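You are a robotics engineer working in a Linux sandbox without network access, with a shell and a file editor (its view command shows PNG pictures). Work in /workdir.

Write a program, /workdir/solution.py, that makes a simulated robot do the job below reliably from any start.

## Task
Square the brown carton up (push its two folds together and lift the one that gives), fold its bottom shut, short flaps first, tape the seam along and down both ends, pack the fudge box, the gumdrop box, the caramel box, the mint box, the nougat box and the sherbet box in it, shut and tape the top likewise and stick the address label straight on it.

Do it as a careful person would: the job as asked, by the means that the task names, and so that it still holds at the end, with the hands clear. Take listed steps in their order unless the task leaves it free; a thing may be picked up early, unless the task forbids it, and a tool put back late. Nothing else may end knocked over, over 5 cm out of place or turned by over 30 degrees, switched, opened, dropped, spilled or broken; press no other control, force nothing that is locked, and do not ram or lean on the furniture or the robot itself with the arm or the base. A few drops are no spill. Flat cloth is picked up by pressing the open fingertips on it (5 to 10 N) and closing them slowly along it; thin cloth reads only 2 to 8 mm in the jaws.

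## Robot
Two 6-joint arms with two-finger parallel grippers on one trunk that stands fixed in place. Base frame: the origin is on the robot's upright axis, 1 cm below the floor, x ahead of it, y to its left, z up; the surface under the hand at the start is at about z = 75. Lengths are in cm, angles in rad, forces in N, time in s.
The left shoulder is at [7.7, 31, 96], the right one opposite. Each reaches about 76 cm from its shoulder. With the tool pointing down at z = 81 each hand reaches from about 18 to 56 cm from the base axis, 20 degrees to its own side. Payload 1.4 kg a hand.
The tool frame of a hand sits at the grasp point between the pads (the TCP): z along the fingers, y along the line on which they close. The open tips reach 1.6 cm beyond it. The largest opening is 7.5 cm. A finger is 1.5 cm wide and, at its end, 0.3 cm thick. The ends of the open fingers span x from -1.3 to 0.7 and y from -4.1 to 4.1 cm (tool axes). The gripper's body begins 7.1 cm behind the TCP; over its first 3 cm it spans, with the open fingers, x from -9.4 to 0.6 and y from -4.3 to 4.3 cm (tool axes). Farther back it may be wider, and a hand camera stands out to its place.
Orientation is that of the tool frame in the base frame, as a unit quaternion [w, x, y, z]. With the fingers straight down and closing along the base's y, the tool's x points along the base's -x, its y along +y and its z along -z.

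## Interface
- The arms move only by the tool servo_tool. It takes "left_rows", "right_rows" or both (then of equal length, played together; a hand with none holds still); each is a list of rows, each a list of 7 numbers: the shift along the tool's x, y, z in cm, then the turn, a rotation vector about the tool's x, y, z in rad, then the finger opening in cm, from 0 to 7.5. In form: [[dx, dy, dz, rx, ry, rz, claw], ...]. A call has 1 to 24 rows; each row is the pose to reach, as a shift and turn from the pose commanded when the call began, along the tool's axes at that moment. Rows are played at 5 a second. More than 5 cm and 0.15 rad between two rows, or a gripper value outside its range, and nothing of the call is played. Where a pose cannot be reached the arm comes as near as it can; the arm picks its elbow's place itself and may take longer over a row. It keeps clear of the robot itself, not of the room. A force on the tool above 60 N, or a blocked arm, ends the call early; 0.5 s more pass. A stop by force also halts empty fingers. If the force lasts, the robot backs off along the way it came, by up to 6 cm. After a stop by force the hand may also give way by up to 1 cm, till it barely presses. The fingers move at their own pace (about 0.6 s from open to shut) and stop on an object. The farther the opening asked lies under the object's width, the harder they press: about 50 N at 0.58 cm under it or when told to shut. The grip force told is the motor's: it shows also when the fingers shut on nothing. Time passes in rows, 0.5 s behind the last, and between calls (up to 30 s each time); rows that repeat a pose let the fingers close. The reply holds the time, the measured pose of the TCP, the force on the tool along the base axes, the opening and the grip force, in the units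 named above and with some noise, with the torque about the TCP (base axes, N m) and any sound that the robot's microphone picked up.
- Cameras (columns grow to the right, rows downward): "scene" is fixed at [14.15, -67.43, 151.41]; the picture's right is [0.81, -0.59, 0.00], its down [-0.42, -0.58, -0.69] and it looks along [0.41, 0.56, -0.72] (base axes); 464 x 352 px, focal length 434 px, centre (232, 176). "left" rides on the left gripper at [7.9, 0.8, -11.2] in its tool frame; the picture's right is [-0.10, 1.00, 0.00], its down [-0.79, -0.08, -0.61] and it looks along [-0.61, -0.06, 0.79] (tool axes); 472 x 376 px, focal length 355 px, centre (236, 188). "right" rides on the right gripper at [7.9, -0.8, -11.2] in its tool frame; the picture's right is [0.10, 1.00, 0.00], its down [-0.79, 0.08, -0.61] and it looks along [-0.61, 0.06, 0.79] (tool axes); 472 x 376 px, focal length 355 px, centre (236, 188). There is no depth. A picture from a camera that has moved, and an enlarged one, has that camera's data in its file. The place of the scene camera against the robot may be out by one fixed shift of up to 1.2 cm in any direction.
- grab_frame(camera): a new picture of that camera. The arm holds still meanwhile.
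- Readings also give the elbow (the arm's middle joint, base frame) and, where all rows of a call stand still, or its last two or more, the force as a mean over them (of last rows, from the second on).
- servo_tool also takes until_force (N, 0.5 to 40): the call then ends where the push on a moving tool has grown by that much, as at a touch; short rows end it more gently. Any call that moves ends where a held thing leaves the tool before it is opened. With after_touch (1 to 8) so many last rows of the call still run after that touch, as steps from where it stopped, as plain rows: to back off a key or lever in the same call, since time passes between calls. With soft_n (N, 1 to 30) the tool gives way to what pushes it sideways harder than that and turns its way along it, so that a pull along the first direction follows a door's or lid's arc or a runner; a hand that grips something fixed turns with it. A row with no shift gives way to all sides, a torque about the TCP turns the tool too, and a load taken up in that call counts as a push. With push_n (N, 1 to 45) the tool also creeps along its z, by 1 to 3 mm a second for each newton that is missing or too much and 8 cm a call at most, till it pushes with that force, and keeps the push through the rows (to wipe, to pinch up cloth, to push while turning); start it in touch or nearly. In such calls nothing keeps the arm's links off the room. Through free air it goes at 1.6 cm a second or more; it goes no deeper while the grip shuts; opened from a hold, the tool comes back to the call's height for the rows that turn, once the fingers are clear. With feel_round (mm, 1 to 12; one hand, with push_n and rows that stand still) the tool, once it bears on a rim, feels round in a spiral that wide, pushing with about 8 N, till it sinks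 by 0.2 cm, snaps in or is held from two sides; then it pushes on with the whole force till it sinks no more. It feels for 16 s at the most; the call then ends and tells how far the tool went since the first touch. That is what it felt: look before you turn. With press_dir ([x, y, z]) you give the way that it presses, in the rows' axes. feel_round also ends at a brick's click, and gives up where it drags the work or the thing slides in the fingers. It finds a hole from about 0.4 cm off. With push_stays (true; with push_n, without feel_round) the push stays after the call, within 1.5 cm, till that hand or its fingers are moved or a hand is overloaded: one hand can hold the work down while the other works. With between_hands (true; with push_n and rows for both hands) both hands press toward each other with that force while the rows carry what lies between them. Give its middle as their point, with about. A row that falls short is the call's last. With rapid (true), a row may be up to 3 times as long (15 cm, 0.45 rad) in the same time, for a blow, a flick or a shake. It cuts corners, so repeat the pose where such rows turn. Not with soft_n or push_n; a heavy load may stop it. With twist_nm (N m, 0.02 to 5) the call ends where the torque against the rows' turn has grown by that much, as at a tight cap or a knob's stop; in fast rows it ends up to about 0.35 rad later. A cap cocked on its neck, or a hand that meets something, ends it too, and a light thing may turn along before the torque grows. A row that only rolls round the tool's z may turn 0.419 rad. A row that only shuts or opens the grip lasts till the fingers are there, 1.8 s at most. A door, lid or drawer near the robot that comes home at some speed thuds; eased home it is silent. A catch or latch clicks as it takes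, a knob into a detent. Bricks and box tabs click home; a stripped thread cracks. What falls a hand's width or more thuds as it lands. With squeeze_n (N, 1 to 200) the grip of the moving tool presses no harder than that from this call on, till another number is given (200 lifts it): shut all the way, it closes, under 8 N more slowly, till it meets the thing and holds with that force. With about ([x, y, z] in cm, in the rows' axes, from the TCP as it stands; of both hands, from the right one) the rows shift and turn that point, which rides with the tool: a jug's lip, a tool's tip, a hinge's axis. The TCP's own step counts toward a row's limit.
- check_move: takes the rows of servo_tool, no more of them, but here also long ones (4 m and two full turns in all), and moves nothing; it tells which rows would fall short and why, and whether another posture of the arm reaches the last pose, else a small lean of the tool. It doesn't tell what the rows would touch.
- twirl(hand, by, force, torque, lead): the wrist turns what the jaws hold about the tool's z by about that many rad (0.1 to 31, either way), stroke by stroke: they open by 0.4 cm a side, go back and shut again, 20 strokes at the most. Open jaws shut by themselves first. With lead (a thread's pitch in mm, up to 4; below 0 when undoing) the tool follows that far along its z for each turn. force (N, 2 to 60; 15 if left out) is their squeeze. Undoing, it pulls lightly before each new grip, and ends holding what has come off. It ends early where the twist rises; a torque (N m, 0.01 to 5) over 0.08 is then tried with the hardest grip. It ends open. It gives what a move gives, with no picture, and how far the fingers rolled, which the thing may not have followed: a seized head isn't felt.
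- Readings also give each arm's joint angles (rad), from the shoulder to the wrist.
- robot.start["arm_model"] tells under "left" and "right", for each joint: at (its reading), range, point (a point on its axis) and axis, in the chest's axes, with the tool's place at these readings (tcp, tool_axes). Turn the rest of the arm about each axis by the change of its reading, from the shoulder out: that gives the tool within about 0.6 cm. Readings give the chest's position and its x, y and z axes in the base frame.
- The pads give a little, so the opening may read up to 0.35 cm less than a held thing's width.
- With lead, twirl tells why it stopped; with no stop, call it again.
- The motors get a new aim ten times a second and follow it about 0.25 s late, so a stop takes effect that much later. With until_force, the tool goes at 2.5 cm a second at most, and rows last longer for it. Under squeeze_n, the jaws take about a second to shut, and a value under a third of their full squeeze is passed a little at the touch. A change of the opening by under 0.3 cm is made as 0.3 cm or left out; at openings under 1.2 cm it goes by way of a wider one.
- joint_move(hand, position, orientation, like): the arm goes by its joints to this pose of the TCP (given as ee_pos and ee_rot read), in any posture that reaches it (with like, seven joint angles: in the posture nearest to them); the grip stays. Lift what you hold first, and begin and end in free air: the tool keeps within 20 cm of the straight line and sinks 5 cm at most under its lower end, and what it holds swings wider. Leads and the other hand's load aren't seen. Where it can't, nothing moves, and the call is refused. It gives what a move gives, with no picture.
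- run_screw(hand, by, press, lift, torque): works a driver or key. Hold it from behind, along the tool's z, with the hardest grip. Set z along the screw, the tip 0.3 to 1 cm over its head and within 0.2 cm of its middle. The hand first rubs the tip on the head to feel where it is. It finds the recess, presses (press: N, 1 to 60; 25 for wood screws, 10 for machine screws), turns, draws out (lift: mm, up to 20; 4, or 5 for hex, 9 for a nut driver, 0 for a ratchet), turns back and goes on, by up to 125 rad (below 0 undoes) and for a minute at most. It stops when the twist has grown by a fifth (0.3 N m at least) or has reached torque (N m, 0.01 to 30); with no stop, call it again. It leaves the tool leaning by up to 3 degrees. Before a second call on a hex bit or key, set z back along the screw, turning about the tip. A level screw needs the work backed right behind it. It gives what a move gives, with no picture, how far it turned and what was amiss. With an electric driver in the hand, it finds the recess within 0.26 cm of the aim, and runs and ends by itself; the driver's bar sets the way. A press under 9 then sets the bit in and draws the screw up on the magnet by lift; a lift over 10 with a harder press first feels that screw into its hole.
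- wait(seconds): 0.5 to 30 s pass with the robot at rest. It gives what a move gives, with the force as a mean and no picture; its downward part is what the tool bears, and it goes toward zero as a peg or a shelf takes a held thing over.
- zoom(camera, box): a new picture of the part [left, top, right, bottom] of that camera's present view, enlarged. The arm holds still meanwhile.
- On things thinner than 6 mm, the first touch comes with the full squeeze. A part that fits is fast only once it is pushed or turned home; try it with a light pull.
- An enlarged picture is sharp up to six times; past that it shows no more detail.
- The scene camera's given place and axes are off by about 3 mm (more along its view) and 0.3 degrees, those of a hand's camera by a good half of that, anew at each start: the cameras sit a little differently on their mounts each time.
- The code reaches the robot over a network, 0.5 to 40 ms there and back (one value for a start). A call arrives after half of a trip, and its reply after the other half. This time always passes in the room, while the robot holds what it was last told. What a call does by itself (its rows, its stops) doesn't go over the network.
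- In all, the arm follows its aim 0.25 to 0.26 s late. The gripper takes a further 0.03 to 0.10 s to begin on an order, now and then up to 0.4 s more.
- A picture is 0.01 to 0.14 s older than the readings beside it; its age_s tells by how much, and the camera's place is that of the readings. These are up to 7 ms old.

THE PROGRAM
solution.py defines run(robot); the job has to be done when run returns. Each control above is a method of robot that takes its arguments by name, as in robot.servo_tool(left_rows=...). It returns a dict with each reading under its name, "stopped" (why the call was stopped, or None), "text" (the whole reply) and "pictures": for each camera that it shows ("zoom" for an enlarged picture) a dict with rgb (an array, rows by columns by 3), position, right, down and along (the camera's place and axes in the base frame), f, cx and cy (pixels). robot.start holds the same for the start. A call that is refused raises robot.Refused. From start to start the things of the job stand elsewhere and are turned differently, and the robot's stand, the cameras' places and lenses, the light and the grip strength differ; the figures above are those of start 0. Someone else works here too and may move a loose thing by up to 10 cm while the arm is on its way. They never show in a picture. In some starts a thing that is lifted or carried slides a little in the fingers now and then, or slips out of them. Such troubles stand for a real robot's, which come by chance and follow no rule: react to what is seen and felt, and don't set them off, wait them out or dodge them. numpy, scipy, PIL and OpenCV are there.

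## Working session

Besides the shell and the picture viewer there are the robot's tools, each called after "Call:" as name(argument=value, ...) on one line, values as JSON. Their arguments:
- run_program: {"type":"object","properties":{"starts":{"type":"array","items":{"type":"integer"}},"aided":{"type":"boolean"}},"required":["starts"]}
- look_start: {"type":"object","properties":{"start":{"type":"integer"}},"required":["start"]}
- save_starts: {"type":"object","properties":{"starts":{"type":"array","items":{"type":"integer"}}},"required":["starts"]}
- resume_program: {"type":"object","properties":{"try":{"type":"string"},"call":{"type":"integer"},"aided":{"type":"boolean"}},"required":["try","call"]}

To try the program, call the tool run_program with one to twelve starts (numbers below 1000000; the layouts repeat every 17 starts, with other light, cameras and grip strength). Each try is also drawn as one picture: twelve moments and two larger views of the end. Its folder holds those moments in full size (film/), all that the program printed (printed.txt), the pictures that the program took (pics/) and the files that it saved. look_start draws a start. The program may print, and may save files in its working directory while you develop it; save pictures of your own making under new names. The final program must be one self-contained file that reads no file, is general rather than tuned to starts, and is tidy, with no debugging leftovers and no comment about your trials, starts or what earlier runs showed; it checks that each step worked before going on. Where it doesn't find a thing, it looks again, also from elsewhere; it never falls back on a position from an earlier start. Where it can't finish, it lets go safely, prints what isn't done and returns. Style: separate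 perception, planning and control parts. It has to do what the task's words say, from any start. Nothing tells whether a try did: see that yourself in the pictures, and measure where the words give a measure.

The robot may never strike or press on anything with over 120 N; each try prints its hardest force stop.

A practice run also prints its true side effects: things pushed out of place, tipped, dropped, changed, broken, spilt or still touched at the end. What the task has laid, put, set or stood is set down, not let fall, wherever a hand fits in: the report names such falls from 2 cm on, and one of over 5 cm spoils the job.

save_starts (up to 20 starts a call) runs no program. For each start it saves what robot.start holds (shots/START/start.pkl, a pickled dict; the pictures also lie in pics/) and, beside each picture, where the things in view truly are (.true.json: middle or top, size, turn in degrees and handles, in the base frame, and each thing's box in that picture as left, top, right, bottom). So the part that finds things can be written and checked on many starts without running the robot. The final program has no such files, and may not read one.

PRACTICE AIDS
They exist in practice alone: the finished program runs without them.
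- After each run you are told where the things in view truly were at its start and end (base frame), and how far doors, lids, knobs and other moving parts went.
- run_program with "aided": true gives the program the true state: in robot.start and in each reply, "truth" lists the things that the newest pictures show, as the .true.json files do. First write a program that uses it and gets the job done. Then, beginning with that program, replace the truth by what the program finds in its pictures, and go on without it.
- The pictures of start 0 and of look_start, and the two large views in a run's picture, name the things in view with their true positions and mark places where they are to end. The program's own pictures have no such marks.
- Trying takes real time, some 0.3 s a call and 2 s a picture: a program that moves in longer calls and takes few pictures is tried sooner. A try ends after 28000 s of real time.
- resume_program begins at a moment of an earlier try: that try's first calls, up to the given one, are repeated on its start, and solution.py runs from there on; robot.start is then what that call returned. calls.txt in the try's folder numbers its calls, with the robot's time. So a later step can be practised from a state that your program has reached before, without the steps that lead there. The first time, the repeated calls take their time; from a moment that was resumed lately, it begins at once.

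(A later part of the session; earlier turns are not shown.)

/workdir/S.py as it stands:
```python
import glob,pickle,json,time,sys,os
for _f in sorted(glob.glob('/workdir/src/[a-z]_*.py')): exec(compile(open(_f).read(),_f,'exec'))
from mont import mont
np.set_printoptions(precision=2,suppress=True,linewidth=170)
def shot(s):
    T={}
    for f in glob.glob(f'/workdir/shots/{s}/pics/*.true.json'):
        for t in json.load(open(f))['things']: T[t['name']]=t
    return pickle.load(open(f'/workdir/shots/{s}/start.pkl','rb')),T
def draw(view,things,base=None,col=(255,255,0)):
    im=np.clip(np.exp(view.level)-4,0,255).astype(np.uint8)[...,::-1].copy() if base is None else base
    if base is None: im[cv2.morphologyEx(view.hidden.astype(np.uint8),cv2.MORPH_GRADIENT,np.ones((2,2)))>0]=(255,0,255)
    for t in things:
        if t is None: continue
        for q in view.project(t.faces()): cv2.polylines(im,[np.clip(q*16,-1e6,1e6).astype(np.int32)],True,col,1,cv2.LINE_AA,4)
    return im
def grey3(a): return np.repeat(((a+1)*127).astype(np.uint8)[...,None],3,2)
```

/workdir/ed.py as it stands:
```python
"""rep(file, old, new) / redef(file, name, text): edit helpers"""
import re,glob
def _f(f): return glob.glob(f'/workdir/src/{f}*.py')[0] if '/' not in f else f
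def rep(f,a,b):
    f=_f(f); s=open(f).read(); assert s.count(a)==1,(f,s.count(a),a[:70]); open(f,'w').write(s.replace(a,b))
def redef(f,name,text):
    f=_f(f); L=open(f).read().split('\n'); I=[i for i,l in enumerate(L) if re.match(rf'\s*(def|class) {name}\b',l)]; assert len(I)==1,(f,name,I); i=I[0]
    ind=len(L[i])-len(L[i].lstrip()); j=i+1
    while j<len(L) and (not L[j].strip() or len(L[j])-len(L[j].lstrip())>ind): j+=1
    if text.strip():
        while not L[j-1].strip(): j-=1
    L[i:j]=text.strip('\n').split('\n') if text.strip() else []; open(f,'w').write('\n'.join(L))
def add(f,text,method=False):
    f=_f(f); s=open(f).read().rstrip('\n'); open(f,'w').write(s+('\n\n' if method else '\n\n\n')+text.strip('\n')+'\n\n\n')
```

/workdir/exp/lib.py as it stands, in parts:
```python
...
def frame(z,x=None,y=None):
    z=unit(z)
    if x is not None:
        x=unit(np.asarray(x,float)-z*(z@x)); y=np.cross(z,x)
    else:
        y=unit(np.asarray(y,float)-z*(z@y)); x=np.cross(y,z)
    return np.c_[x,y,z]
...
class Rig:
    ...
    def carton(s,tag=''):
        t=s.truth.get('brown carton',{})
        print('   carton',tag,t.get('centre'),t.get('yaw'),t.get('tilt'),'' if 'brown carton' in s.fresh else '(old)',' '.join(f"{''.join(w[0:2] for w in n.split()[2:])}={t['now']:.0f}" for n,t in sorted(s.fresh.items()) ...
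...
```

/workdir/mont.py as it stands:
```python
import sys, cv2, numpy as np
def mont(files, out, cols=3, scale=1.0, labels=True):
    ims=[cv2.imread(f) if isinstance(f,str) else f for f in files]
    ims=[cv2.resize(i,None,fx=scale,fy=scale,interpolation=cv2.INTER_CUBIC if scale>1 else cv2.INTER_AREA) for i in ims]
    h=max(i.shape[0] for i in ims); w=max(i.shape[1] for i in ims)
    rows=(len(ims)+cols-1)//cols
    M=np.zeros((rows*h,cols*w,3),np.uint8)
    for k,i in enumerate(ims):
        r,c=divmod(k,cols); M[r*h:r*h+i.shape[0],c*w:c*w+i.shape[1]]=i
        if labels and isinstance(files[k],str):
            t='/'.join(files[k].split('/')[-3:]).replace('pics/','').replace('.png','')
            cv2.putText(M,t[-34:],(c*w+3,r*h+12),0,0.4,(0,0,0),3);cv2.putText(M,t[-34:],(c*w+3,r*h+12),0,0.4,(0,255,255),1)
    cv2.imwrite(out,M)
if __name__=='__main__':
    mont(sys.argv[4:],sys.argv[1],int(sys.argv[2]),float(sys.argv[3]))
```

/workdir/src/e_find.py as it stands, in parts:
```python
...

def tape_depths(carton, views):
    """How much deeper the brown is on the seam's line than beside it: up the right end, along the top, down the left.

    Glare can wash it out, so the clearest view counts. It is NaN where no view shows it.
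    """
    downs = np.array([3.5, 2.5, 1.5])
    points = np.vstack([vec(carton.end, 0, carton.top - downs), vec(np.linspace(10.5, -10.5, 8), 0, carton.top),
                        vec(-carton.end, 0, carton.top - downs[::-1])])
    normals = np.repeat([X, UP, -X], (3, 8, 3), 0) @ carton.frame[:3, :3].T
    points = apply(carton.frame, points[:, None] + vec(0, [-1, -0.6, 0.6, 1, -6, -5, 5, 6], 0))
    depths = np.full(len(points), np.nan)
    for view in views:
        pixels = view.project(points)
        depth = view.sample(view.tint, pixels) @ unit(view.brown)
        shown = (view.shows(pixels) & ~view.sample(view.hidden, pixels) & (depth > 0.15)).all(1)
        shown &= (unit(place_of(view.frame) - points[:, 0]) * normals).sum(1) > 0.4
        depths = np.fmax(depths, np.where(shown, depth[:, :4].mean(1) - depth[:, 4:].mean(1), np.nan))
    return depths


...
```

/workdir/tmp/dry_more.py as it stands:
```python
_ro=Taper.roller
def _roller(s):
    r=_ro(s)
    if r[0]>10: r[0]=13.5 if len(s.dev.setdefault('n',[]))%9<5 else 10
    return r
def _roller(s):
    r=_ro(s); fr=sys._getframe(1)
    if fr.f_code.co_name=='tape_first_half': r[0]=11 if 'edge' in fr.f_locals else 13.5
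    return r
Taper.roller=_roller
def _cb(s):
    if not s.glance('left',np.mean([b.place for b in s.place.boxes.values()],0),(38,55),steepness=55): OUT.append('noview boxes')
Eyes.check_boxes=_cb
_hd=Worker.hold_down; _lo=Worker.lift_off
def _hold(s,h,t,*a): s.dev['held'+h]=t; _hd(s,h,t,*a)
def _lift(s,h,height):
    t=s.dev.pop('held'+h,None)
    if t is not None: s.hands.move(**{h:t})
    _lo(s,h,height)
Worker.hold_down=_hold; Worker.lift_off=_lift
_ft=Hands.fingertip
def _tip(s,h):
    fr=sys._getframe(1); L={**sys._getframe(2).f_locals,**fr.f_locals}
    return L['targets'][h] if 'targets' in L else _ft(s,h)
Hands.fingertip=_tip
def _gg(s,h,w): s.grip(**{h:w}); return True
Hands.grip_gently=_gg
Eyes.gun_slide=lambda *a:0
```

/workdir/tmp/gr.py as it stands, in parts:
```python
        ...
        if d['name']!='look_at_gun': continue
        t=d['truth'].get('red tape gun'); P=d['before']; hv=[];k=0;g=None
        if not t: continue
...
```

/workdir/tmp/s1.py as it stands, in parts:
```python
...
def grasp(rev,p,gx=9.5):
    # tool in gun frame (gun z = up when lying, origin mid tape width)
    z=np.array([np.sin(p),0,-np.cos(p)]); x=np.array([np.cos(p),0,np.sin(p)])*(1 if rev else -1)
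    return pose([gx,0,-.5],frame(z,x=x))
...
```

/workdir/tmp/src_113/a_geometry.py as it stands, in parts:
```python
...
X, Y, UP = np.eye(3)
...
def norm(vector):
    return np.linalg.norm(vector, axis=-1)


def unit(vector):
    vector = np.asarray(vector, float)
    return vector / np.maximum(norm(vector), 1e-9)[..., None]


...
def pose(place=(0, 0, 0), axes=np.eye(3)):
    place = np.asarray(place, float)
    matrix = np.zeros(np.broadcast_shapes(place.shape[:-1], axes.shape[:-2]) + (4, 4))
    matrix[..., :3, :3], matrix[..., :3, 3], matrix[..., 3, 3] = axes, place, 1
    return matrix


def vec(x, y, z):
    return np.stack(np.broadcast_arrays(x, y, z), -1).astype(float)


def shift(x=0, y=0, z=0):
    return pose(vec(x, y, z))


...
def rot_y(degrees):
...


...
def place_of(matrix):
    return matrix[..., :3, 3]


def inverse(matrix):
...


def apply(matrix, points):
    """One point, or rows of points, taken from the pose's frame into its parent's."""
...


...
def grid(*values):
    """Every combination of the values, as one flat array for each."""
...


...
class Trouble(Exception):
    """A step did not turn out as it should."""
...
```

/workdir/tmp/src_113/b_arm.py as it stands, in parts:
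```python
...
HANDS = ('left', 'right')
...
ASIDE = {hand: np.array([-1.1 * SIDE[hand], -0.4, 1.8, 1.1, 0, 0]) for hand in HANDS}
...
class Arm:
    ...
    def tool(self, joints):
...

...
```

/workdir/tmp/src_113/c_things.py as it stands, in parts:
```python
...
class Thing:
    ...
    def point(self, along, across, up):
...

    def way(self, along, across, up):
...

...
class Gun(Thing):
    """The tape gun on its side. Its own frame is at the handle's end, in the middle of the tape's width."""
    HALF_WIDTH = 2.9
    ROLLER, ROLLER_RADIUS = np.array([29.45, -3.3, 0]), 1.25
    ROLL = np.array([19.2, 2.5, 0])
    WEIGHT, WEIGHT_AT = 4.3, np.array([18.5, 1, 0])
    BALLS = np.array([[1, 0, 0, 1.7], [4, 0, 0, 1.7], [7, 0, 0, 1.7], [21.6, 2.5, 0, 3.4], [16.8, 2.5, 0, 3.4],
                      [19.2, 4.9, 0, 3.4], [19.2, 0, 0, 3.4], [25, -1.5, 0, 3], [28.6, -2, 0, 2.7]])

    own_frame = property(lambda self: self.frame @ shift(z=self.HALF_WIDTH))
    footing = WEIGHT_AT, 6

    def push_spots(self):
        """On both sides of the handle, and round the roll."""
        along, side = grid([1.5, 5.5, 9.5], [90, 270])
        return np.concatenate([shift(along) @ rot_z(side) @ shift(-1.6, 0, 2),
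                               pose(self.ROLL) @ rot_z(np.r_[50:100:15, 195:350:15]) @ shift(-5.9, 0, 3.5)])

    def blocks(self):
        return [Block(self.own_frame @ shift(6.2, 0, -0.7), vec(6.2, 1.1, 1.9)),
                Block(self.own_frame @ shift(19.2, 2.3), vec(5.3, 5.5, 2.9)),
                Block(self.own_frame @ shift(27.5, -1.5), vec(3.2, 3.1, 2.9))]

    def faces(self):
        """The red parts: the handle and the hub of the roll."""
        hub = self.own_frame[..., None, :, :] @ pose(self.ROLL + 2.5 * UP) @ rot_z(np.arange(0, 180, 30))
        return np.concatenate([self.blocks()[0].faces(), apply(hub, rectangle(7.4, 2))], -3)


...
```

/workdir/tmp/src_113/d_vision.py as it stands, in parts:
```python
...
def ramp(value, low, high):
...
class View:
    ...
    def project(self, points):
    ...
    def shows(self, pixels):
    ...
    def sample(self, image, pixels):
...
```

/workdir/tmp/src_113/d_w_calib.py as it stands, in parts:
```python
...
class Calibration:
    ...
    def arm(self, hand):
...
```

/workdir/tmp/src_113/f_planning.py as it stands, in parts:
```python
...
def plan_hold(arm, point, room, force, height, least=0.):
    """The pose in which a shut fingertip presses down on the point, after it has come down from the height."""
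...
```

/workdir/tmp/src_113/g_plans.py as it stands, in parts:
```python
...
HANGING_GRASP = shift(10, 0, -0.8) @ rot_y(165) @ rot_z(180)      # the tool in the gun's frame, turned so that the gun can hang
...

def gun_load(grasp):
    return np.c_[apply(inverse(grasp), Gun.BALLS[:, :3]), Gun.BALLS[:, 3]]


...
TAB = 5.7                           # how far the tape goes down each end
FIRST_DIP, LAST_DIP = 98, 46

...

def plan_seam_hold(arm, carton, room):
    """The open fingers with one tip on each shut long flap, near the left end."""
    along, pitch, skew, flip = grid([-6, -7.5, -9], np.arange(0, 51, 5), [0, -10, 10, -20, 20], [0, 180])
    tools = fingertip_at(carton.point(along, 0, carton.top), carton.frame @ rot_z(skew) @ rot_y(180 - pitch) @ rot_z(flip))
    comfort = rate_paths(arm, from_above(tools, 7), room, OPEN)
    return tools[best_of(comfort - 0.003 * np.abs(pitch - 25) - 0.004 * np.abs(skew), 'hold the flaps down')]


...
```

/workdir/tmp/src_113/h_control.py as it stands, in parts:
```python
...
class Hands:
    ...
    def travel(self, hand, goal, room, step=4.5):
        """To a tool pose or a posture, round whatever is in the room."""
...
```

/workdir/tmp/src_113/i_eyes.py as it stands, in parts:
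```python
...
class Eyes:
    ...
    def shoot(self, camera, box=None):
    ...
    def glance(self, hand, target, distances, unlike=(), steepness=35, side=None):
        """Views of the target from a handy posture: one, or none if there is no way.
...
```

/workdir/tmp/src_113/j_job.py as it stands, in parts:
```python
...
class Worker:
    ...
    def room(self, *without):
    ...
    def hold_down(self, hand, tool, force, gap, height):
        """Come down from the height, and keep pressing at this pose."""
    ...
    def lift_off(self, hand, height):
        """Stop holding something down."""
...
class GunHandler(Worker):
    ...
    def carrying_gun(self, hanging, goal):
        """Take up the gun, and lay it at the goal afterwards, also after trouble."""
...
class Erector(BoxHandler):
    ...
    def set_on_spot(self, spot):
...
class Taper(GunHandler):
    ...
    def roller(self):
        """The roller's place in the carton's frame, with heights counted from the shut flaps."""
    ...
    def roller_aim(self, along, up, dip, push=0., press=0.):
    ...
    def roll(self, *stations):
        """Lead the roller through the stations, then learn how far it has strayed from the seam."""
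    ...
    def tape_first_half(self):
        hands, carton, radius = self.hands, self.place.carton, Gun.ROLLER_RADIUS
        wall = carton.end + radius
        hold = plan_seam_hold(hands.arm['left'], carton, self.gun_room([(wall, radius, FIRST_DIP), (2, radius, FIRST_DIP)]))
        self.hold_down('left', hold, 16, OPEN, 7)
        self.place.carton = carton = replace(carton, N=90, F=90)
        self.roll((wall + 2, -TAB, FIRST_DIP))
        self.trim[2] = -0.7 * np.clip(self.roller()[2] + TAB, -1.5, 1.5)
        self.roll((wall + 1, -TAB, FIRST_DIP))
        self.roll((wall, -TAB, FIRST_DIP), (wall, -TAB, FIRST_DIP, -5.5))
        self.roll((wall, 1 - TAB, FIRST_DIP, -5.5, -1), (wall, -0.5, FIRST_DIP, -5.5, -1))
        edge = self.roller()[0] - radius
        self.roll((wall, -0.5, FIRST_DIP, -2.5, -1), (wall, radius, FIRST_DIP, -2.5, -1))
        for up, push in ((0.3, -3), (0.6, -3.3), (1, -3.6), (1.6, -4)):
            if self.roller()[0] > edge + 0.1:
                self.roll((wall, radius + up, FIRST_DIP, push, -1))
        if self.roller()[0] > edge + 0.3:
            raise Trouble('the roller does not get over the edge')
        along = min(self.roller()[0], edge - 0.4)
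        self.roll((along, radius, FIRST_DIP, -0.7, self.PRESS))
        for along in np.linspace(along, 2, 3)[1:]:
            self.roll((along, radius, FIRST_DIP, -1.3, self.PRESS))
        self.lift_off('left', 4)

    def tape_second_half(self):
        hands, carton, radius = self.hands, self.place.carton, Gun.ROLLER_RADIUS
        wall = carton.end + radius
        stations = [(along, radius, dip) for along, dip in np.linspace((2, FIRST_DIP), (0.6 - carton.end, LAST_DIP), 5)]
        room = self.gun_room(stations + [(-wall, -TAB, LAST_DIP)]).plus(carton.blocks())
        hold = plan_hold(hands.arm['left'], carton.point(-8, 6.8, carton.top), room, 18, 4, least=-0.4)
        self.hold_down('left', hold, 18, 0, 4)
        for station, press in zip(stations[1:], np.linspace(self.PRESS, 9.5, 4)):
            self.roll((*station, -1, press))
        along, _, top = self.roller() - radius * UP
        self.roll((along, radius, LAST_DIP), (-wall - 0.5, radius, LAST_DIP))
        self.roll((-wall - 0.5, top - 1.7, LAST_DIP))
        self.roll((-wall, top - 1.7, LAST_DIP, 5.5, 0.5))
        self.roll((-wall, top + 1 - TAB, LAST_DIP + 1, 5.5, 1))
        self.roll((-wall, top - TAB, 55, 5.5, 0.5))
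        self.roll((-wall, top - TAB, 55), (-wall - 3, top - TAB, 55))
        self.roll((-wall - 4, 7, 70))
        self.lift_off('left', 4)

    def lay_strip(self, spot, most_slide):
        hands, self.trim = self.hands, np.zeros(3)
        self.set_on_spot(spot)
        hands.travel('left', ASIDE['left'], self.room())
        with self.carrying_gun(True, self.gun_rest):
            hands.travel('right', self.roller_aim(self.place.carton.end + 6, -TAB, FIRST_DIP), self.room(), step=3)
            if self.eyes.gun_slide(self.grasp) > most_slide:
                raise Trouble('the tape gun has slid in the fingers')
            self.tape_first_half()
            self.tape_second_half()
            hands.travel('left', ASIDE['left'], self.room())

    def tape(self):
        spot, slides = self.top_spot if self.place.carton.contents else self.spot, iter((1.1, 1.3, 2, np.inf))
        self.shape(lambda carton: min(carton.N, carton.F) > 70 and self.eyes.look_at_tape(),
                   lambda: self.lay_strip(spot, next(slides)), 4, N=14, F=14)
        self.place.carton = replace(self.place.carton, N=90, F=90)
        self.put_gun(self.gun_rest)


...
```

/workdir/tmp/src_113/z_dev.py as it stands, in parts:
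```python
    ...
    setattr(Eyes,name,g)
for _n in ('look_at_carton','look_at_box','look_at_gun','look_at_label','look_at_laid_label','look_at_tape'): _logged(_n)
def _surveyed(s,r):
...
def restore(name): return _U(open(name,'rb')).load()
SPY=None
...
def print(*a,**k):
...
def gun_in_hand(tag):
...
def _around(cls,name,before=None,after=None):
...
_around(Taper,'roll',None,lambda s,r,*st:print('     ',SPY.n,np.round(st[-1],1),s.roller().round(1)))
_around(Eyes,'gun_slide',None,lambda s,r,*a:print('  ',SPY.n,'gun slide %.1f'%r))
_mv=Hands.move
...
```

```bash
cd /workdir && export PYTHONPATH=$PYTHONPATH:.:tmp OMP_NUM_THREADS=1 OPENBLAS_NUM_THREADS=1 && python - <<'E'
from ed import *
rep('e_','def tape_depths(','''def roller_offset(view):
    """How far the tape round the roller shows from its place; the view is from the front, and in the gun's frame."""
    sides, end = vec(*grid([-2, -1, 0, 0.7], [0], [-1, 1])), vec(1, 0, [-1.6, -0.5, 0.5, 1.6])
    rim = Gun.ROLLER + np.vstack([sides * [1, 1, Gun.TAPE_WIDTH / 2], end * [Gun.ROLLER_RADIUS, 1, 1]])
    outward, steps = np.vstack([sides * UP, end * X]), np.array([-0.8, -0.4, -0.15, 0.15, 0.4, 0.8])[:, None]
    offsets = vec(*grid(np.arange(-2, 3.5, 0.1), [0], np.arange(-5, 5, 0.1)))
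    pixels = view.project(offsets[:, None, None] + rim + steps[..., None] * outward)
    orange = ramp(view.sample(view.tint, pixels) @ unit(view.brown), 0.25, 0.65)
    shown = (view.shows(pixels) & ~view.sample(view.hidden, pixels)).all(1, keepdims=True)
    contrasts = -2 * (np.sign(steps) * orange * shown).mean((1, 2)) - 0.01 * norm(offsets)
    return offsets[contrasts.argmax()] if contrasts.max() > 0.4 else None


def tape_depths(''')
rep('e_','np.linspace(10.5, -10.5, 8), 0, carton.top)','np.linspace(1, -1, 9) * (carton.end - 1), 0, carton.top)')
rep('e_','(3, 8, 3), 0)','(3, 9, 3), 0)')
rep('c_','    HALF_WIDTH = 2.9\n','    HALF_WIDTH, TAPE_WIDTH = 2.9, 4.8\n')
redef('i_','gun_slide','''    def look_at_roller(self, grasp):
        """How far the hanging gun's roller is from where the grasp should put it, in the gun's axes."""
        hands, views = self.hands, []
        gun = hands.tool('right') @ inverse(grasp)
        for rise in (0.2, 0.5):
            views += self.glance('left', apply(gun, Gun.ROLLER - 2 * X), (26, 40), views, 0, self.place.carton.way(-1, 0, rise))
            view = self.calibration.view(replace(self.shoot('left'), loads=dict.fromkeys(HANDS)))
            view.frame = inverse(gun) @ view.frame
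            offset = roller_offset(view)
            if offset is not None:
                return offset
        return np.full(3, np.inf)
''')
rep('g_','def gun_load(','''def slipped(grasp, offset):
    """The grasp after the gun has slid along the fingers' width and drooped about their pads, so that its roller is this far off."""
    pads = pose(place_of(grasp))
    return pads @ rot_y(np.degrees(offset[2] / (Gun.ROLLER[0] - grasp[0, 3]))) @ inverse(pads) @ shift(-offset[0]) @ grasp


def gun_load(''')
rep('g_','FIRST_DIP, LAST_DIP = 98, 46','FIRST_DIP, LAST_DIP = 98, 43')
rep('g_','def plan_seam_hold(','''def plan_late_hold(arm, carton, room):
    """A fingertip that steadies the carton while the gun passes; the nearer its middle, the less the carton can turn."""
    for along, across in ((-2, 5.5), (-4, 6), (-6, 6.5)):
        with contextlib.suppress(NoWay):
            return plan_hold(arm, carton.point(along, across, carton.top), room, 18, 4, least=-0.4)
    return plan_hold(arm, carton.point(-8, 6.8, carton.top), room, 18, 4, least=-0.4)


def plan_seam_hold(''')
rep('j_','''        hold = plan_hold(hands.arm['left'], carton.point(-8, 6.8, carton.top), room, 18, 4, least=-0.4)
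        self.hold_down('left', hold, 18, 0, 4)
''','''        self.hold_down('left', plan_late_hold(hands.arm['left'], carton, room), 18, 0, 4)
''')
rep('j_','''        along = min(self.roller()[0], edge - 0.4)
''','''        if self.roller()[0] < edge - 1.8:
            self.roll((edge - 1, radius + 0.3, FIRST_DIP))
        along = min(self.roller()[0], edge - 0.4)
''')
rep('j_','''        self.roll((-wall - 4, 7, 70))
        self.lift_off('left', 4)''','''        self.roll((-wall - 4, 8, 70))
        self.lift_off('left', 7)''')
redef('j_','lay_strip','''    def hang_gun(self, most_slip):
        """Bring the roller before the right end, allowing for what the gun is seen to have slipped in the fingers."""
        hands, before = self.hands, self.place.carton.end + 6
        hands.travel('right', self.roller_aim(before, 8, FIRST_DIP), self.room(), step=3)
        offset = self.eyes.look_at_roller(self.grasp)
        if norm(offset) > most_slip:
            raise Trouble('the tape gun does not hang as it should')
        if np.isfinite(offset).all():
            self.grasp = slipped(self.grasp, 0.8 * offset)
        hands.travel('right', self.roller_aim(before, -TAB, FIRST_DIP), self.room(), step=3)

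    def lay_strip(self, spot, most_slip):
        """Until the gun is laid down, the flaps count as raised: they spring back if the tape has not taken."""
        hands, self.trim = self.hands, np.zeros(3)
        self.set_on_spot(spot)
        untaped = self.place.carton
        hands.travel('left', ASIDE['left'], self.room())
        with self.carrying_gun(True, self.gun_rest):
            self.hang_gun(most_slip)
            try:
                self.tape_first_half()
                self.tape_second_half()
                hands.travel('left', ASIDE['left'], self.room())
            finally:
                self.place.carton = untaped
        self.place.carton = replace(untaped, N=90, F=90)
''')
rep('j_',"spot, slides = self.top_spot if self.place.carton.contents else self.spot, iter((1.1, 1.3, 2, np.inf))","spot, slips = self.top_spot if self.place.carton.contents else self.spot, iter((2.2, 3, np.inf, np.inf, np.inf))")
rep('j_',"self.lay_strip(spot, next(slides)), 4,","self.lay_strip(spot, next(slips)), 5,")
rep('z_',"_around(Eyes,'gun_slide',None,lambda s,r,*a:print('  ',SPY.n,'gun slide %.1f'%r))","_around(Eyes,'look_at_roller',None,lambda s,r,*a:gun_in_hand('seen %s'%r.round(1)))")
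rep('z_',"'look_at_tape'): _logged","'look_at_tape','look_at_roller'): _logged")
E
sed -i 's/^Eyes.gun_slide=.*/def _lr(s,g):\n    if not s.glance("left",apply(s.hands.tool("right")@inverse(g),Gun.ROLLER-2*X),(26,40),[],0,s.place.carton.way(-1,0,.2)): OUT.append("noview roller")\n    return np.zeros(3)\nEyes.look_at_roller=_lr/' tmp/dry_more.py
./show grid vec; cat > tmp/hg.py <<'E'
from S import *
import glob
for d in sorted(glob.glob('runs/114_*')):
    for i,o in enumerate(restore(d+'/hang.pkl')):
        for s in o['shots']:
            if s.camera=='left':
                v=o['cal'].view(replace(s,loads=dict.fromkeys(HANDS))); v.frame=inverse(o['F'])@v.frame
                t=o['truth']['red tape gun']; F=inverse(o['F'])@o['G']; c=apply(F,t['centre'])-[15.35,1.69,0]; h=apply(F,t['handles'][0])
                print(d,i,roller_offset(v),round(c[0],1),round(c[2]+1.5*(c[2]-h[2]),1))
g=slipped(HANGING_GRASP,vec(1,0,-2)); print(apply(HANGING_GRASP@inverse(g),Gun.ROLLER)-Gun.ROLLER)
E
python tmp/hg.py
```

```text
# a_geometry.py
def grid(*values):
    """Every combination of the values, as one flat array for each."""
    return [axis.ravel() for axis in np.meshgrid(*values, indexing='ij')]
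# a_geometry.py
def vec(x, y, z):
    return np.stack(np.broadcast_arrays(x, y, z), -1).astype(float)
runs/114_start126 0 [0.8 0.  0.8] 9.9 5.1
runs/114_start126 1 [0.7 0.  0.7] 0.7 0.5
runs/114_start130 0 [-0.2  0.   0.3] 7.2 6.5
runs/114_start130 1 [-0.2  0.  -0.1] 0.0 -0.9
runs/114_start140 0 [-1.5  0.  -0.7] 9.4 -1.4
runs/114_start140 1 [-1.6  0.  -1. ] 0.8 -0.8
runs/114_start144 0 [-1.6  0.   0.7] 8.8 -0.8
runs/114_start144 1 [-2.   0.   0.3] 0.5 0.5
[ 0.98  0.   -2.  ]
```

```bash
cd /workdir && export PYTHONPATH=$PYTHONPATH:.:tmp OMP_NUM_THREADS=1 OPENBLAS_NUM_THREADS=1 && python - <<'E'
from ed import *
rep('e_','''    shown = (view.shows(pixels) & ~view.sample(view.hidden, pixels)).all(1, keepdims=True)
    contrasts = -2 * (np.sign(steps) * orange * shown).mean((1, 2)) - 0.01 * norm(offsets)
    return offsets[contrasts.argmax()] if contrasts.max() > 0.4 else None''','''    shown = (view.shows(pixels) & ~view.sample(view.hidden, pixels)).all(1)
    contrasts = (-2 * (np.sign(steps) * orange).mean(1) * shown).sum(1) / (shown.sum(1) + 1) - 0.03 * norm(offsets)
    return offsets[contrasts.argmax()] if contrasts.max() > 0.4 and shown[contrasts.argmax()].mean() > 0.7 else None''')
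E
python tmp/hg.py; cat tmp/sr.out | tail; ./show BoxHandler Packer
```

```text
runs/114_start126 0 [0.8 0.  0.8] 9.9 5.1
runs/114_start126 1 [0.7 0.  0.7] 0.7 0.5
runs/114_start130 0 [-0.2  0.   0.3] 7.2 6.5
runs/114_start130 1 [-0.2  0.  -0.1] 0.0 -0.9
runs/114_start140 0 None 9.4 -1.4
runs/114_start140 1 None 0.8 -0.8
runs/114_start144 0 None 8.8 -0.8
runs/114_start144 1 None 0.5 0.5
[ 0.98  0.   -2.  ]
# j_job.py
class BoxHandler(Worker):
    """Moves the boxes of sweets."""
    BEAR = 3.5      # how hard a fingertip presses on a box: it is of thin card

    def room_round(self, box):
        """The light carton gets a wide berth, as a mere brush would shift it or bend a flap."""
        carton = self.place.carton
        return self.room(box, carton).plus(carton.blocks(), spare=0 if carton.lying else 1.8)

    def take_box(self, name, hand, pick):
        hands, box = self.hands, self.place.boxes[name]
        hands.travel(OTHER[hand], REST[OTHER[hand]], self.room())
        hands.grip(**{hand: OPEN})
        hands.travel(hand, shift(z=6) @ pick, self.room())
        if not self.eyes.still_there(self.eyes.view(hand), box, lambda view: like_box(view, name, box.place)):
            raise Trouble(f'the {name} box has been moved')
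        if hands.lower(hand, pick, [4.8, 4.1, 3.6, 0]) > 1.3:
            raise Trouble(f'a finger has come down on the {name} box')
        if not hands.grip_gently(hand, box.width_in(pick)):
            raise Trouble(f'the fingers do not meet the {name} box')
        hands.move(**{hand: shift(z=6) @ pick}, step=1.2)
        if not -1 < hands.opening(hand) - box.size[1] < 1.4:
            hands.move(**{hand: pick}, step=1.2)
            raise Trouble(f'the {name} box is not well in the hand')

    @contextlib.contextmanager
    def carrying_box(self, name, hand, pick, load):
        """After trouble on the way the box is put back or, if it has slipped out, expected under the hand."""
        hands, box = self.hands, self.place.boxes[name]
        self.take_box(name, hand, pick)
        hands.load[hand] = load
        try:
            yield
        except Trouble:
            with contextlib.suppress(Trouble):
                if hands.holds(hand):
                    hands.travel(hand, shift(z=5) @ pick, self.room(box), step=3)
                    hands.move(**{hand: pick}, step=1.2)
            x, y, _ = place_of(hands.tool(hand))
            self.place.boxes[name] = replace(box, x=x, y=y, table=self.place.table)
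            self.eyes.fallen.append(self.place.boxes[name])
            raise
        finally:
            hands.load[hand] = None

    def move_box(self, name, hand, goals, merits):
        hands, place, box = self.hands, self.place, self.place.boxes[name]
        room = self.room_round(box)
        index, pick, put = plan_transfer(hands.arm[hand], box, goals, merits, room, room, OPEN, neat=False)
        with self.carrying_box(name, hand, pick, box_load(box, inverse(put) @ goals[index])):
            hands.travel(hand, shift(z=5) @ put, self.room(box), step=3)
            if hands.lower(hand, put, [3.5, 0]) > 1.5:
                raise Trouble(f'something lies where the {name} box is to go')
        place.boxes[name] = replace(box.moved_to(goals[index]), table=goals[index][2, 3])
        hands.grip(**{hand: OPEN})
        hands.move(**{hand: shift(z=5) @ put})

    def nudge_box(self, name):
        self.place.boxes[name] = self.nudge(*plan_box_nudge(self.hands.arm, self.place.boxes[name], self.place))

    def drag_box(self, name):
        hands, box = self.hands, self.place.boxes[name]
        hand, goal, (hover, *tools, clear) = plan_drag(hands.arm, box, self.place)
        hands.travel(OTHER[hand], REST[OTHER[hand]], self.room())
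        hands.grip(**{hand: 0})
        hands.travel(hand, hover, self.room())
        tools = pose(place_of(hover - hands.tool(hand))) @ np.array(tools)
        hands.move(**{hand: [tools[0], hands.pressing(hand, tools[0], -self.BEAR * UP)]}, step=0.8)
        self.place.boxes[name] = goal
        hands.move(**{hand: hands.pressing(hand, tools[1:], self.BEAR * (0.4 * unit(goal.place - box.place) - UP))}, step=0.8)
        hands.move(**{hand: [tools[-1], clear]}, step=1.2)

    def fetch_box(self, name, busy):
        """Bring a box to where the left hand reaches it well or, failing that, a stage nearer.

        The easiest way is taken; one that has been tried on this box before counts for less.
        """
        arms, place, box = self.hands.arm, self.place, self.eyes.look_at_box(name)
        ways = {'left': lambda: self.move_box(name, 'left', *free_spots(arms['left'], box, place, busy, self.packing_room(box))),
                'right': lambda: self.move_box(name, 'right', *handover_spots(box, place.carton)),
                'drag': lambda: self.drag_box(name),
                'nudge': lambda: self.nudge_box(name)}
        ease = {**rate_hands(arms, box, place, self.room_round(box)), 'drag': 0.03, 'nudge': -0.4}
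        for way in sorted(ease, key=lambda way: (0.25 if way == 'drag' else 0.07) * self.tried[name, way] - ease[way]):
            self.tried[name, way] += 1
            with contextlib.suppress(NoWay):
                return ways[way]()
            self.tried[name, way] -= 1
        raise NoWay(f'there is no way to get at the {name} box')

    def packing_room(self, box):
        """The room in which the box will be picked up for packing."""
        return self.room(box, self.place.carton).plus(self.packing_spot.blocks(), spare=3.5)

    def lies_well(self, name, busy):
        box = self.place.boxes[name]
        grasps, comfort = rate_picks(self.hands.arm['left'], box, self.packing_room(box), neat=False)
        steep = grasps[:, 2, 2] < -cos(50)
        return distance_to([box], busy).min() > 0 and box.table < self.place.table + CARD and (comfort[steep] > 0.05).any()

    def gather_boxes(self):
        """Take the boxes off the ground that the carton will need, and bring them within the left hand's reach."""
        place, goal = self.place, plan_squaring_spot(self.place, self.spot)
        ways = [place.carton.moved_to(blend(place.carton.frame, goal.frame, part)) for part in (0, 0.3, 0.6, 1)]
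        busy = busy_ground(*((way, (-21, 21), (-14.5, 14.5)) for way in ways[1:]), *((way, (-25, -21), (-5, 3)) for way in ways),
                           (goal, (-25, 5), (-16, 16)), (self.spot, (-21, 19), (-14, 14)),
                           (plan_rolling_spot(place, self.spot), (-14, 14), (-26, 11)), self.packing_area())
        for name in 2 * sorted(BOXES, key=lambda name: norm(place.boxes[name].place - place_of(self.hands.arm['left'].base))):
            self.until(lambda: self.lies_well(name, busy), lambda: self.fetch_box(name, busy), self.eyes.check_boxes, tries=14)

    def packing_area(self):
        return self.packing_spot, (-20, 19), (-14, 11)
# j_job.py
class Packer(BoxHandler):
    """Puts the boxes into the carton with the left hand."""

    def plan_packing(self, box, packed):
        """The hand leans toward the middle, as the open fingers are wider than the box."""
        arm, carton = self.hands.arm['left'], self.place.carton
        release, panels = box.size[1] + 0.8, carton.blocks()[:8]
        tilt, turn, closer = grid([-6, -3, 0, 3, 6, 9, 12], [0, 180], [0, 0.35, 0.7] if packed.x < 3 else [0])
        goals = (carton.frame @ packed.frame @ shift(closer, 0, 0.3 + 0.07 * np.abs(tilt))
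                 @ rot_x(7 * np.sign(packed.y)) @ rot_y(tilt) @ rot_z(turn))
        room, entrance = (self.room(box, carton).plus(panels[::2], spare=0.2).plus(panels[1::2], spare=vec(0, spare, 0.3))
                          for spare in ((0.7, 1) if packed.x < 3 else (2, 2)))
        index, pick, put = plan_transfer(arm, box, goals, -0.006 * np.abs(tilt) - 0.15 * closer,
                                         self.room_round(box), room, release, neat=True)
        load = box_load(box, inverse(put) @ goals[index])
        return pick, load, plan_entry(arm, carton, put, max(1.8, 4.4 - packed.table), entrance, release), put

    def pack_box(self, name):
        hands, place = self.hands, self.place
        box = self.eyes.look_at_box(name)
        if place.carton.holds(box):
            return
        packed = packing_place(place.carton, box)
        try:
            pick, load, entry, put = self.plan_packing(box, packed)
        except NoWay:
            self.fetch_box(name, busy_ground(self.packing_area()))
            return
        with self.carrying_box(name, 'left', pick, load):
            hands.travel('left', entry[0], self.room(box), step=3)
            hands.move(left=entry[1:], step=1.5)
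            put = pose(place_of(entry[-1] - hands.tool('left')) * [1, 1, 0.5]) @ put
            hands.move(left=put, step=0.8)
        place.boxes[name] = replace(box.moved_to(place.carton.frame @ packed.frame), table=place.table + packed.table)
        hands.grip(left=hands.opening('left') + 1)
        hands.move(left=[shift(z=2) @ put, *entry[-2::-1]], step=2)

    def pack(self, name):
        place = self.place
        self.until(lambda: place.carton.holds(place.boxes[name]) and place.boxes[name] not in self.eyes.fallen,
                   lambda: self.pack_box(name), tries=8)
        box = place.boxes.pop(name)
        place.carton = replace(place.carton, contents=(*place.carton.contents, packing_place(place.carton, box)))
        self.eyes.look_at_carton(['left'], x=1, y=1, yaw=3)
```

```bash
cd /workdir && ./show Box box_grasps rate_picks rate_hands awkwardness plan_drag plan_box_nudge plan_nudge plan_transfer free_spots busy_ground rate_paths best_of
```

```text
# c_things.py
class Box(Thing):
    """A box of sweets, with x along its longer side on the table."""
    shape: tuple = (7.5, 5., 3.)

    size = property(lambda self: np.multiply.outer(self.scale, self.shape))
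    middle = property(lambda self: self.frame @ shift(z=self.size[..., 2] / 2))
    footing = property(lambda self: (np.zeros(3), self.size[0] / 2))     # middle and radius of where it rubs on the table

    def blocks(self):
        return [Block(self.middle, self.size / 2)]

    def push_spots(self):
        """In the middle and near the ends of each side, so low that the box does not topple."""
        side, end = grid(np.arange(4), [-1, 0, 1])
        return rot_z(90 * side) @ shift(-self.size[side % 2] / 2 - 0.5, end * (self.size[1 - side % 2] / 2 - 1.1), 1.2)

    def width_in(self, tool):
        """The opening at which both pads meet the box, which is wider if they are askew."""
        square = abs(tool[:3, 1] @ self.middle[:3, 1])
        return (self.size[1] + 1.5 * np.sqrt(max(0, 1 - square ** 2))) / square

    def faces(self):
        return self.blocks()[0].faces()
# g_plans.py
def box_grasps(box, along, pitch, flip, roll=0, skew=0):
    """Tool poses in the box's frame, with the fingertips just over the table and the pads about `along` the box."""
    up = max(0.2, box.size[2] - 3.2) + 0.9 * np.abs(sin(pitch)) + 4 * np.abs(sin(roll))
    tip = shift(along, 0, up) @ rot_z(flip + skew) @ shift(-1.2 * sin(pitch)) @ rot_x(roll) @ rot_y(180 + pitch)
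    return tip @ pose(-FINGERTIP)
# g_plans.py
def rate_picks(arm, box, room, neat):
    """The grasps that can be had, as tool poses in the box's frame, and the comfort of each."""
    along, pitch, flip = grid(np.linspace(-1, 1, 7) * (box.size[0] / 2 - 1.7), np.arange(-78, 79, 6), [0, 180])
    roll, skew = grid([0], [0, -6, 6]) if neat else grid([0, -9, 9, -18, 18], [0, -7, 7, -14, 14, -21, 21])
    grasps = box_grasps(box, along[:, None], pitch[:, None], flip[:, None], roll, skew)
    fits = ((np.abs(along)[:, None] + box.size[1] / 2 * np.abs(sin(skew)) < box.size[0] / 2 - 1.6)
            & (box.size[1] + np.abs(sin(skew)) + 1.2 < OPEN * cos(skew) * cos(roll))
            & (OPEN * np.abs(sin(roll)) + 1.1 < box.size[2]))
    comfort = np.full(fits.shape, -np.inf)
    comfort[fits] = rate_paths(arm, from_above(box.frame @ grasps[fits], 5), room.plus(grasped=box.blocks()), OPEN, 0)
    comfort -= 0.022 * np.abs(roll) + 0.001 * skew ** 2
    usable = np.flatnonzero(np.isfinite(comfort).any(1))
    return grasps[usable, comfort[usable].argmax(1)], (comfort.max(1) - 0.03 * along ** 2 - 0.001 * np.abs(pitch))[usable]
# g_plans.py
def rate_hands(arms, box, place, room):
    """How easily each hand takes the box. The right one can only pass it on, by way of the flat carton's top."""
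    relay = place.carton.lying and box.table < place.table + CARD
    return {hand: rate_picks(arms[hand], box, room, False)[1].max(initial=-1) - 0.25 * (hand == 'right') for hand in HANDS[:1 + relay]}
# g_plans.py
def awkwardness(box, shoulder):
    """A box is easiest to grip at mid reach, away from the robot's pedestal, and if it points at the shoulder."""
    away = [box.x - shoulder[0], box.y - shoulder[1]]
    far, askew = np.hypot(*away), np.abs(wrap(box.yaw - bearing(away), 180))
    return np.abs(far - 40) + 2 * np.maximum(0, far - 70) + np.maximum(0, 32 - box.x) + 0.1 * askew
# g_plans.py
def plan_drag(arms, box, place):
    """A fingertip on a box's top draws it to a handier place: the hand, the box afterwards, and the fingertip's poses.

    The first pose is above the box, and so is the last.
    """
    room, shoulder, limits = room_of(place, box), place_of(arms['left'].base), np.outer(box.size[:2], (-0.5, 0.5))
    heading, far = grid(np.arange(0, 360, 10), np.arange(3, 28, 3))
    stages = [replace(box, x=box.x + part * far * cos(heading), y=box.y + part * far * sin(heading)) for part in np.linspace(0, 1, 9)]
    first, *spaces = (distance_to(place.things(box), stage.patch(*limits)).min(1) for stage in stages)
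    gain = awkwardness(box, shoulder) - awkwardness(stages[-1], shoulder)
    usable = np.flatnonzero((np.min(spaces, 0) > np.minimum(first, 1.2)) & (gain > 2))
    for index in usable[np.argsort(-(gain + 2 * np.minimum(spaces[-1], 3))[usable])]:
        way = [box.moved_to(stage.frame[index]) for stage in stages[::2]]
        tops = [pose(stage.point(0, 0, box.size[2])) for stage in way]
        frames, rooms = [shift(z=4) @ tops[0], *tops, shift(z=4) @ tops[-1]], [room.plus(stage.blocks()) for stage in (box, *way, way[-1])]
        for hand in HANDS:
            with contextlib.suppress(NoWay):
                return hand, way[-1], plan_touch(arms[hand], frames, rooms, -UP)
    raise NoWay('there is no way to draw the box nearer')
# g_plans.py
def plan_box_nudge(arms, box, place):
    room, shoulder = room_of(place, box), place_of(arms['left'].base)
    return plan_nudge(arms, box, place, (3, 5, 7.5),
                      lambda goal: max(rate_hands(arms, goal, place, room).values()) - 0.02 * awkwardness(goal, shoulder))
# g_plans.py
def plan_nudge(arms, thing, place, lengths, merit):
    """The push that leaves a thing with the most merit: the hand, the thing afterwards, and the poses of the fingertip.

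    The first pose is above the thing, and so is the last.
    """
    room, others, options = room_of(place, thing), place.things(thing), []
    inside = lambda stage: place.inside_edges(apply(stage.frame, stage.footing[0]))
    space = min(0.8, distance_to(others, thing.ground()).min() - 0.1)
    for spot, far in itertools.product(thing.push_spots(), lengths):
        way = [thing.pushed(spot, part * far) for part in np.linspace(0, 1, 4)]
        if distance_to(others, np.vstack([stage.ground() for stage in way])).min() > space and inside(way[-1]) > min(4, inside(thing)):
            options.append((merit(way[-1]), spot, way))
    for _, spot, way in sorted(options, key=lambda option: -option[0]):
        stages = [thing, thing, *way, way[-1]]
        frames = np.array([stage.frame for stage in stages]) @ spot @ shift([-1.5, -1.5, 0, 0, 0, 0, -1.5], 0, [4.5, 0, 0, 0, 0, 0, 4.5])
        for hand in HANDS:
            with contextlib.suppress(NoWay):
                return hand, way[-1], plan_touch(arms[hand], frames, [room.plus(stage.blocks()) for stage in stages], 0.5 * X, tip_lead)
    raise NoWay(f'there is no way to push the {type(thing).__name__.lower()} within reach')
# g_plans.py
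def plan_transfer(arm, box, goals, merits, room, goal_room, release, neat):
    """The index of the best goal frame, and the poses at which to take the box and to set it down there."""
    grasps, comfort = rate_picks(arm, box, room, neat)
    puts = goals[:, None] @ grasps
    ease = rate_paths(arm, from_above(puts.reshape(-1, 4, 4), 5), goal_room, release, 0).reshape(puts.shape[:2])
    goal, grasp = np.unravel_index(best_of(ease + merits[:, None] + comfort, 'move the box'), ease.shape)
    return goal, box.frame @ grasps[grasp], puts[goal, grasp]
# g_plans.py
def free_spots(arm, box, place, busy, room):
    """Frames that are clear of the busy ground, and where the hand can take the box again in this room; with their merits.

    Best are those that allow the pitches needed for packing, and then the outermost, as they leave space for more boxes.
    """
    x, y, turn = grid(np.arange(20, 66, 1.5), np.arange(14, 66, 1.5), np.arange(-90, 90, 22.5))
    boxes = replace(box, x=x, y=y, table=place.table, yaw=bearing([x - 6, y - 30]) + turn)
    space = distance_to(place.things(box), boxes.patch((-4, 4), (-4, 4), 4)).min(1)
    apart, inside, reach = cdist(boxes.place, busy).min(1) - 4.5, place.inside_edges(boxes.place), np.hypot(x - 6, y - 30)
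    merit = (0.08 * np.minimum(space, 2) + 0.005 * np.minimum(apart, 22) + 0.03 * np.minimum(inside, 5)
             - 0.015 * np.abs(reach - np.clip(reach, 27, 47)) - 0.4 * sin(turn) ** 2)
    free = np.flatnonzero((space > 0.7) & (apart > 0) & (inside > 3.5))
    picks = boxes.frame[free, None] @ box_grasps(box, 0, *grid([-18, -36, 6, -48], [0, 180]))
    possible = rate_paths(arm, from_above(picks.reshape(-1, 4, 4), 5), room, OPEN, 0).reshape(-1, 4, 2).max(2) > 0.1
    merit[free] += 0.2 * possible[:, :2].sum(1)
    free = free[possible.any(1)]
    best = free[np.argsort(-merit[free])[:200:1 + (len(free) > 100)]]
    return np.concatenate([boxes.frame[best], boxes.frame[best] @ rot_z(180)]), np.tile(merit[best], 2)
# g_plans.py
def busy_ground(*areas):
    """Points that cover the areas, each given as a carton and limits in its frame."""
    return np.vstack([carton.patch(along, across) for carton, along, across in areas])
# f_planning.py
def rate_paths(arm, paths, rooms, gap, touching=2, load=None):
    """Comfort of each path of tool poses: its joint margin, or less where it passes close to a thing.

    `rooms` is one room, or one for each pose. The last `touching` balls of the fingers may touch.
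    """
    joints, margins = arm.solve(paths)
    comfort = np.minimum(margins.min(-1), 0.35)
    comfort[np.abs(np.diff(joints, axis=-2, prepend=joints[:, :1])).max((-1, -2)) > 2] = -1
    for index in range(paths.shape[1]):
        room = rooms[index] if isinstance(rooms, list) else rooms
        alive = comfort > 0
        if not alive.any():
            break
        clearances = room.clearances(*arm.balls(joints[alive, index], gap, load))[:, :-touching or None]
        comfort[alive] = np.minimum(comfort[alive], 0.15 + 0.2 * clearances.min(-1))
    return np.where(comfort > 0, comfort, -np.inf)
# f_planning.py
def best_of(comfort, what):
    if not np.isfinite(comfort).any():
        raise NoWay(f'there is no way to {what}')
    return int(np.argmax(comfort))
```

```bash
cd /workdir && ./show find_box like_box best_views best_contrast refine packing_place plan_entry; cat tmp/far.py | head -40
```

```text
# e_find.py
def find_box(name, expected, reach, views, others):
    """The named box within reach of where it is expected, but not on one of the other things.

    It is taken to lie flat unless another face fits clearly better.
    """
    size, hue, _ = BOXES[name]
    guesses = around(expected, reach, 1, [0])
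    free = np.all([block.distance(guesses.place + UP) > 1.2 for thing in others for block in thing.blocks()], 0)
    if not free.any():
        return None
    guesses = replace(guesses, x=guesses.x[free], y=guesses.y[free], yaw=expected.yaw)
    seed, contrast = best_contrast(guesses, views, [like_hue(view, hue) for view in views],
                                   np.vstack([ring(1.3, 2), ring(2.6, 1.5)]), ring(6.5, 2, 16))
    if contrast < 0.1:
        return None
    best, best_score = None, 0
    for shape in np.take(size, [(0, 1, 2), (0, 2, 1), (1, 2, 0)]):
        box, score = fit_seed(replace(seed, scale=1., shape=tuple(shape)), dict(x=1.2, y=1.2, yaw=50, scale=0.05), views,
                              lambda view: like_box(view, name, seed.place))
        if score > 1.2 * best_score:
            best, best_score = box, score
    return best
# e_find.py
def like_box(view, name, place):
    """Likeness to the box's two colours or, less so, to its white; the print on it is filled in. Glare tells nothing."""
    _, hue, band_hue = BOXES[name]
    ground = np.where(view.hidden, view.table_light, view.light)
    table_light = np.percentile(view.sample(ground, view.project(place + ring(7.5, 0, 24))), 60)
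    white = np.maximum(0.7 * ramp(view.light - table_light, 0.03, 0.13), 0.5 * (view.light > GLARE)) * (norm(view.tint) < 0.25)
    likeness = np.maximum.reduce([like_hue(view, hue), like_hue(view, band_hue), white])
    size = int(0.5 * view.focal / norm(place_of(view.frame) - place)) * 2 + 1
    return 2 * cv2.morphologyEx(likeness, cv2.MORPH_CLOSE, cv2.getStructuringElement(cv2.MORPH_ELLIPSE, (size, size))) - 1
# e_find.py
def best_views(thing, views, most=5):
    """The views that show the thing whole and largest."""
    corners = thing.faces().reshape(-1, 3)

    def worth(view):
        pixels = view.project(corners)
        share = (view.shows(pixels) & ~view.sample(view.hidden, pixels)).mean()
        return (share - 0.55) * min(10., view.focal / norm(place_of(view.frame) - thing.place))

    return [view for view in sorted(views, key=worth)[::-1][:most] if worth(view) > 0]
# e_find.py
def best_contrast(guesses, views, images, inside, outside):
    """The guess for which the images, over all views, are highest at `inside` against `outside`."""
    points = apply(guesses.frame, np.vstack([inside, outside])).astype(np.float32)
    total, count = np.zeros((2, len(points)))
    for view, image in zip(views, images):
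        pixels = view.project(points)
        values = np.where(view.shows(pixels), view.sample(np.where(view.hidden, np.nan, image), pixels), np.nan)
        steps = np.clip(values[:, :len(inside)] - values[:, len(inside):], -1, 1)
        total, count = total + np.nansum(steps, 1), count + np.isfinite(steps).sum(1)
    contrast = total / (count + 0.25 * len(inside) * np.sqrt(len(views)))
    best = (contrast * np.sqrt(count)).argmax()
    return guesses.moved_to(guesses.frame[best]), contrast[best]
# d_vision.py
def refine(thing, spread, sightings):
    """Lay the outline of a nearly placed thing onto its contours."""
    names, sigma = list(spread), np.array(list(spread.values()), float)
    start = np.array([getattr(thing, name) for name in names], float)
    contours = [(inverse(sighting.view.frame), sighting.contour((thing.faces(), 1.))) for sighting in sightings]

    def misses(steps):
        faces = varied(thing, names, start + sigma * steps).faces()
        seen = [apply(camera, faces) for camera, _ in contours]
        return np.concatenate([beyond_outline(faces, rays) * norm(faces).mean() / 0.15
                               for faces, (_, rays) in zip(seen, contours)])

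    return varied(thing, names, start + sigma * robust_fit(misses, len(names)))
# g_plans.py
def packing_place(carton, box):
    """The next box as it is to lie, in the carton's frame.

    The right end takes two stacks of two, and the two lowest boxes go before them. The left end stays
    empty, so that its flap can be pushed far in.
    """
    count, (length, width, _) = len(carton.contents), box.size
    side = (1, -1, -1, 1, 1, -1)[count]
    right_end = carton.length / 2 - 0.5
    if count in (1, 3):
        right_end -= carton.contents[0].size[0] + (1.5 if side > 0 else 0.9)
    packed = replace(box, x=right_end - length / 2, y=side * (width / 2 + 0.6), table=2 * CARD, yaw=0)
    if count < 4:
        return packed
    under = carton.contents[1 - side]
    return replace(packed, x=packed.x - 0.4, y=max(packed.y, under.y, key=abs), table=under.table + under.size[2])
# g_plans.py
def plan_entry(arm, carton, put, drop, room, gap):
    """Poses that lead from above the open flaps down to `drop` over the pose at which a box is set down."""
    local = inverse(carton.frame) @ shift(z=drop) @ put
    along, across, pitch = grid(np.arange(-1, 5) - local[0, 3], [0.5, 0.8], np.arange(-15, 41, 5))
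    rise = carton.rim + carton.flap + 4.5 - local[2, 3]
    paths = np.stack([carton.frame @ pose(place_of(local) + part * vec(along, -across * local[1, 3], rise))
                      @ rot_y(-pitch * part ** 2) @ pose(axes=local[:3, :3]) for part in np.linspace(1, 0, 7)], 1)
    comfort = rate_paths(arm, paths, room, gap, 0) + rate_paths(arm, paths[:, :-2], room, 0)
    return paths[best_of(comfort - 0.002 * np.abs(pitch), 'get into the carton')]
from S import *
from g2 import workplace
J=restore('runs/113_start133/fail.pkl'); arms=J.hands.arm
for L in range(17):
    P=workplace(L)
    P=P[0] if isinstance(P,tuple) else P
    o=[]
    for n,b in P.boxes.items():
        dl,dr=np.hypot(b.x-6,b.y-30),np.hypot(b.x-6,b.y+30)
        r=rate_hands(arms,b,P,room_of(P,b))
        if max(r.values())<0.03: o.append('%s (%.0f,%.0f,%.0f) dl%.0f dr%.0f ask%.0f r%.2f'%(n[:4],b.x,b.y,wrap(b.yaw,180),dl,dr,wrap(b.yaw-bearing([b.x-6,b.y-30]),180),max(r.values())))
    print(L,' | '.join(o))
```

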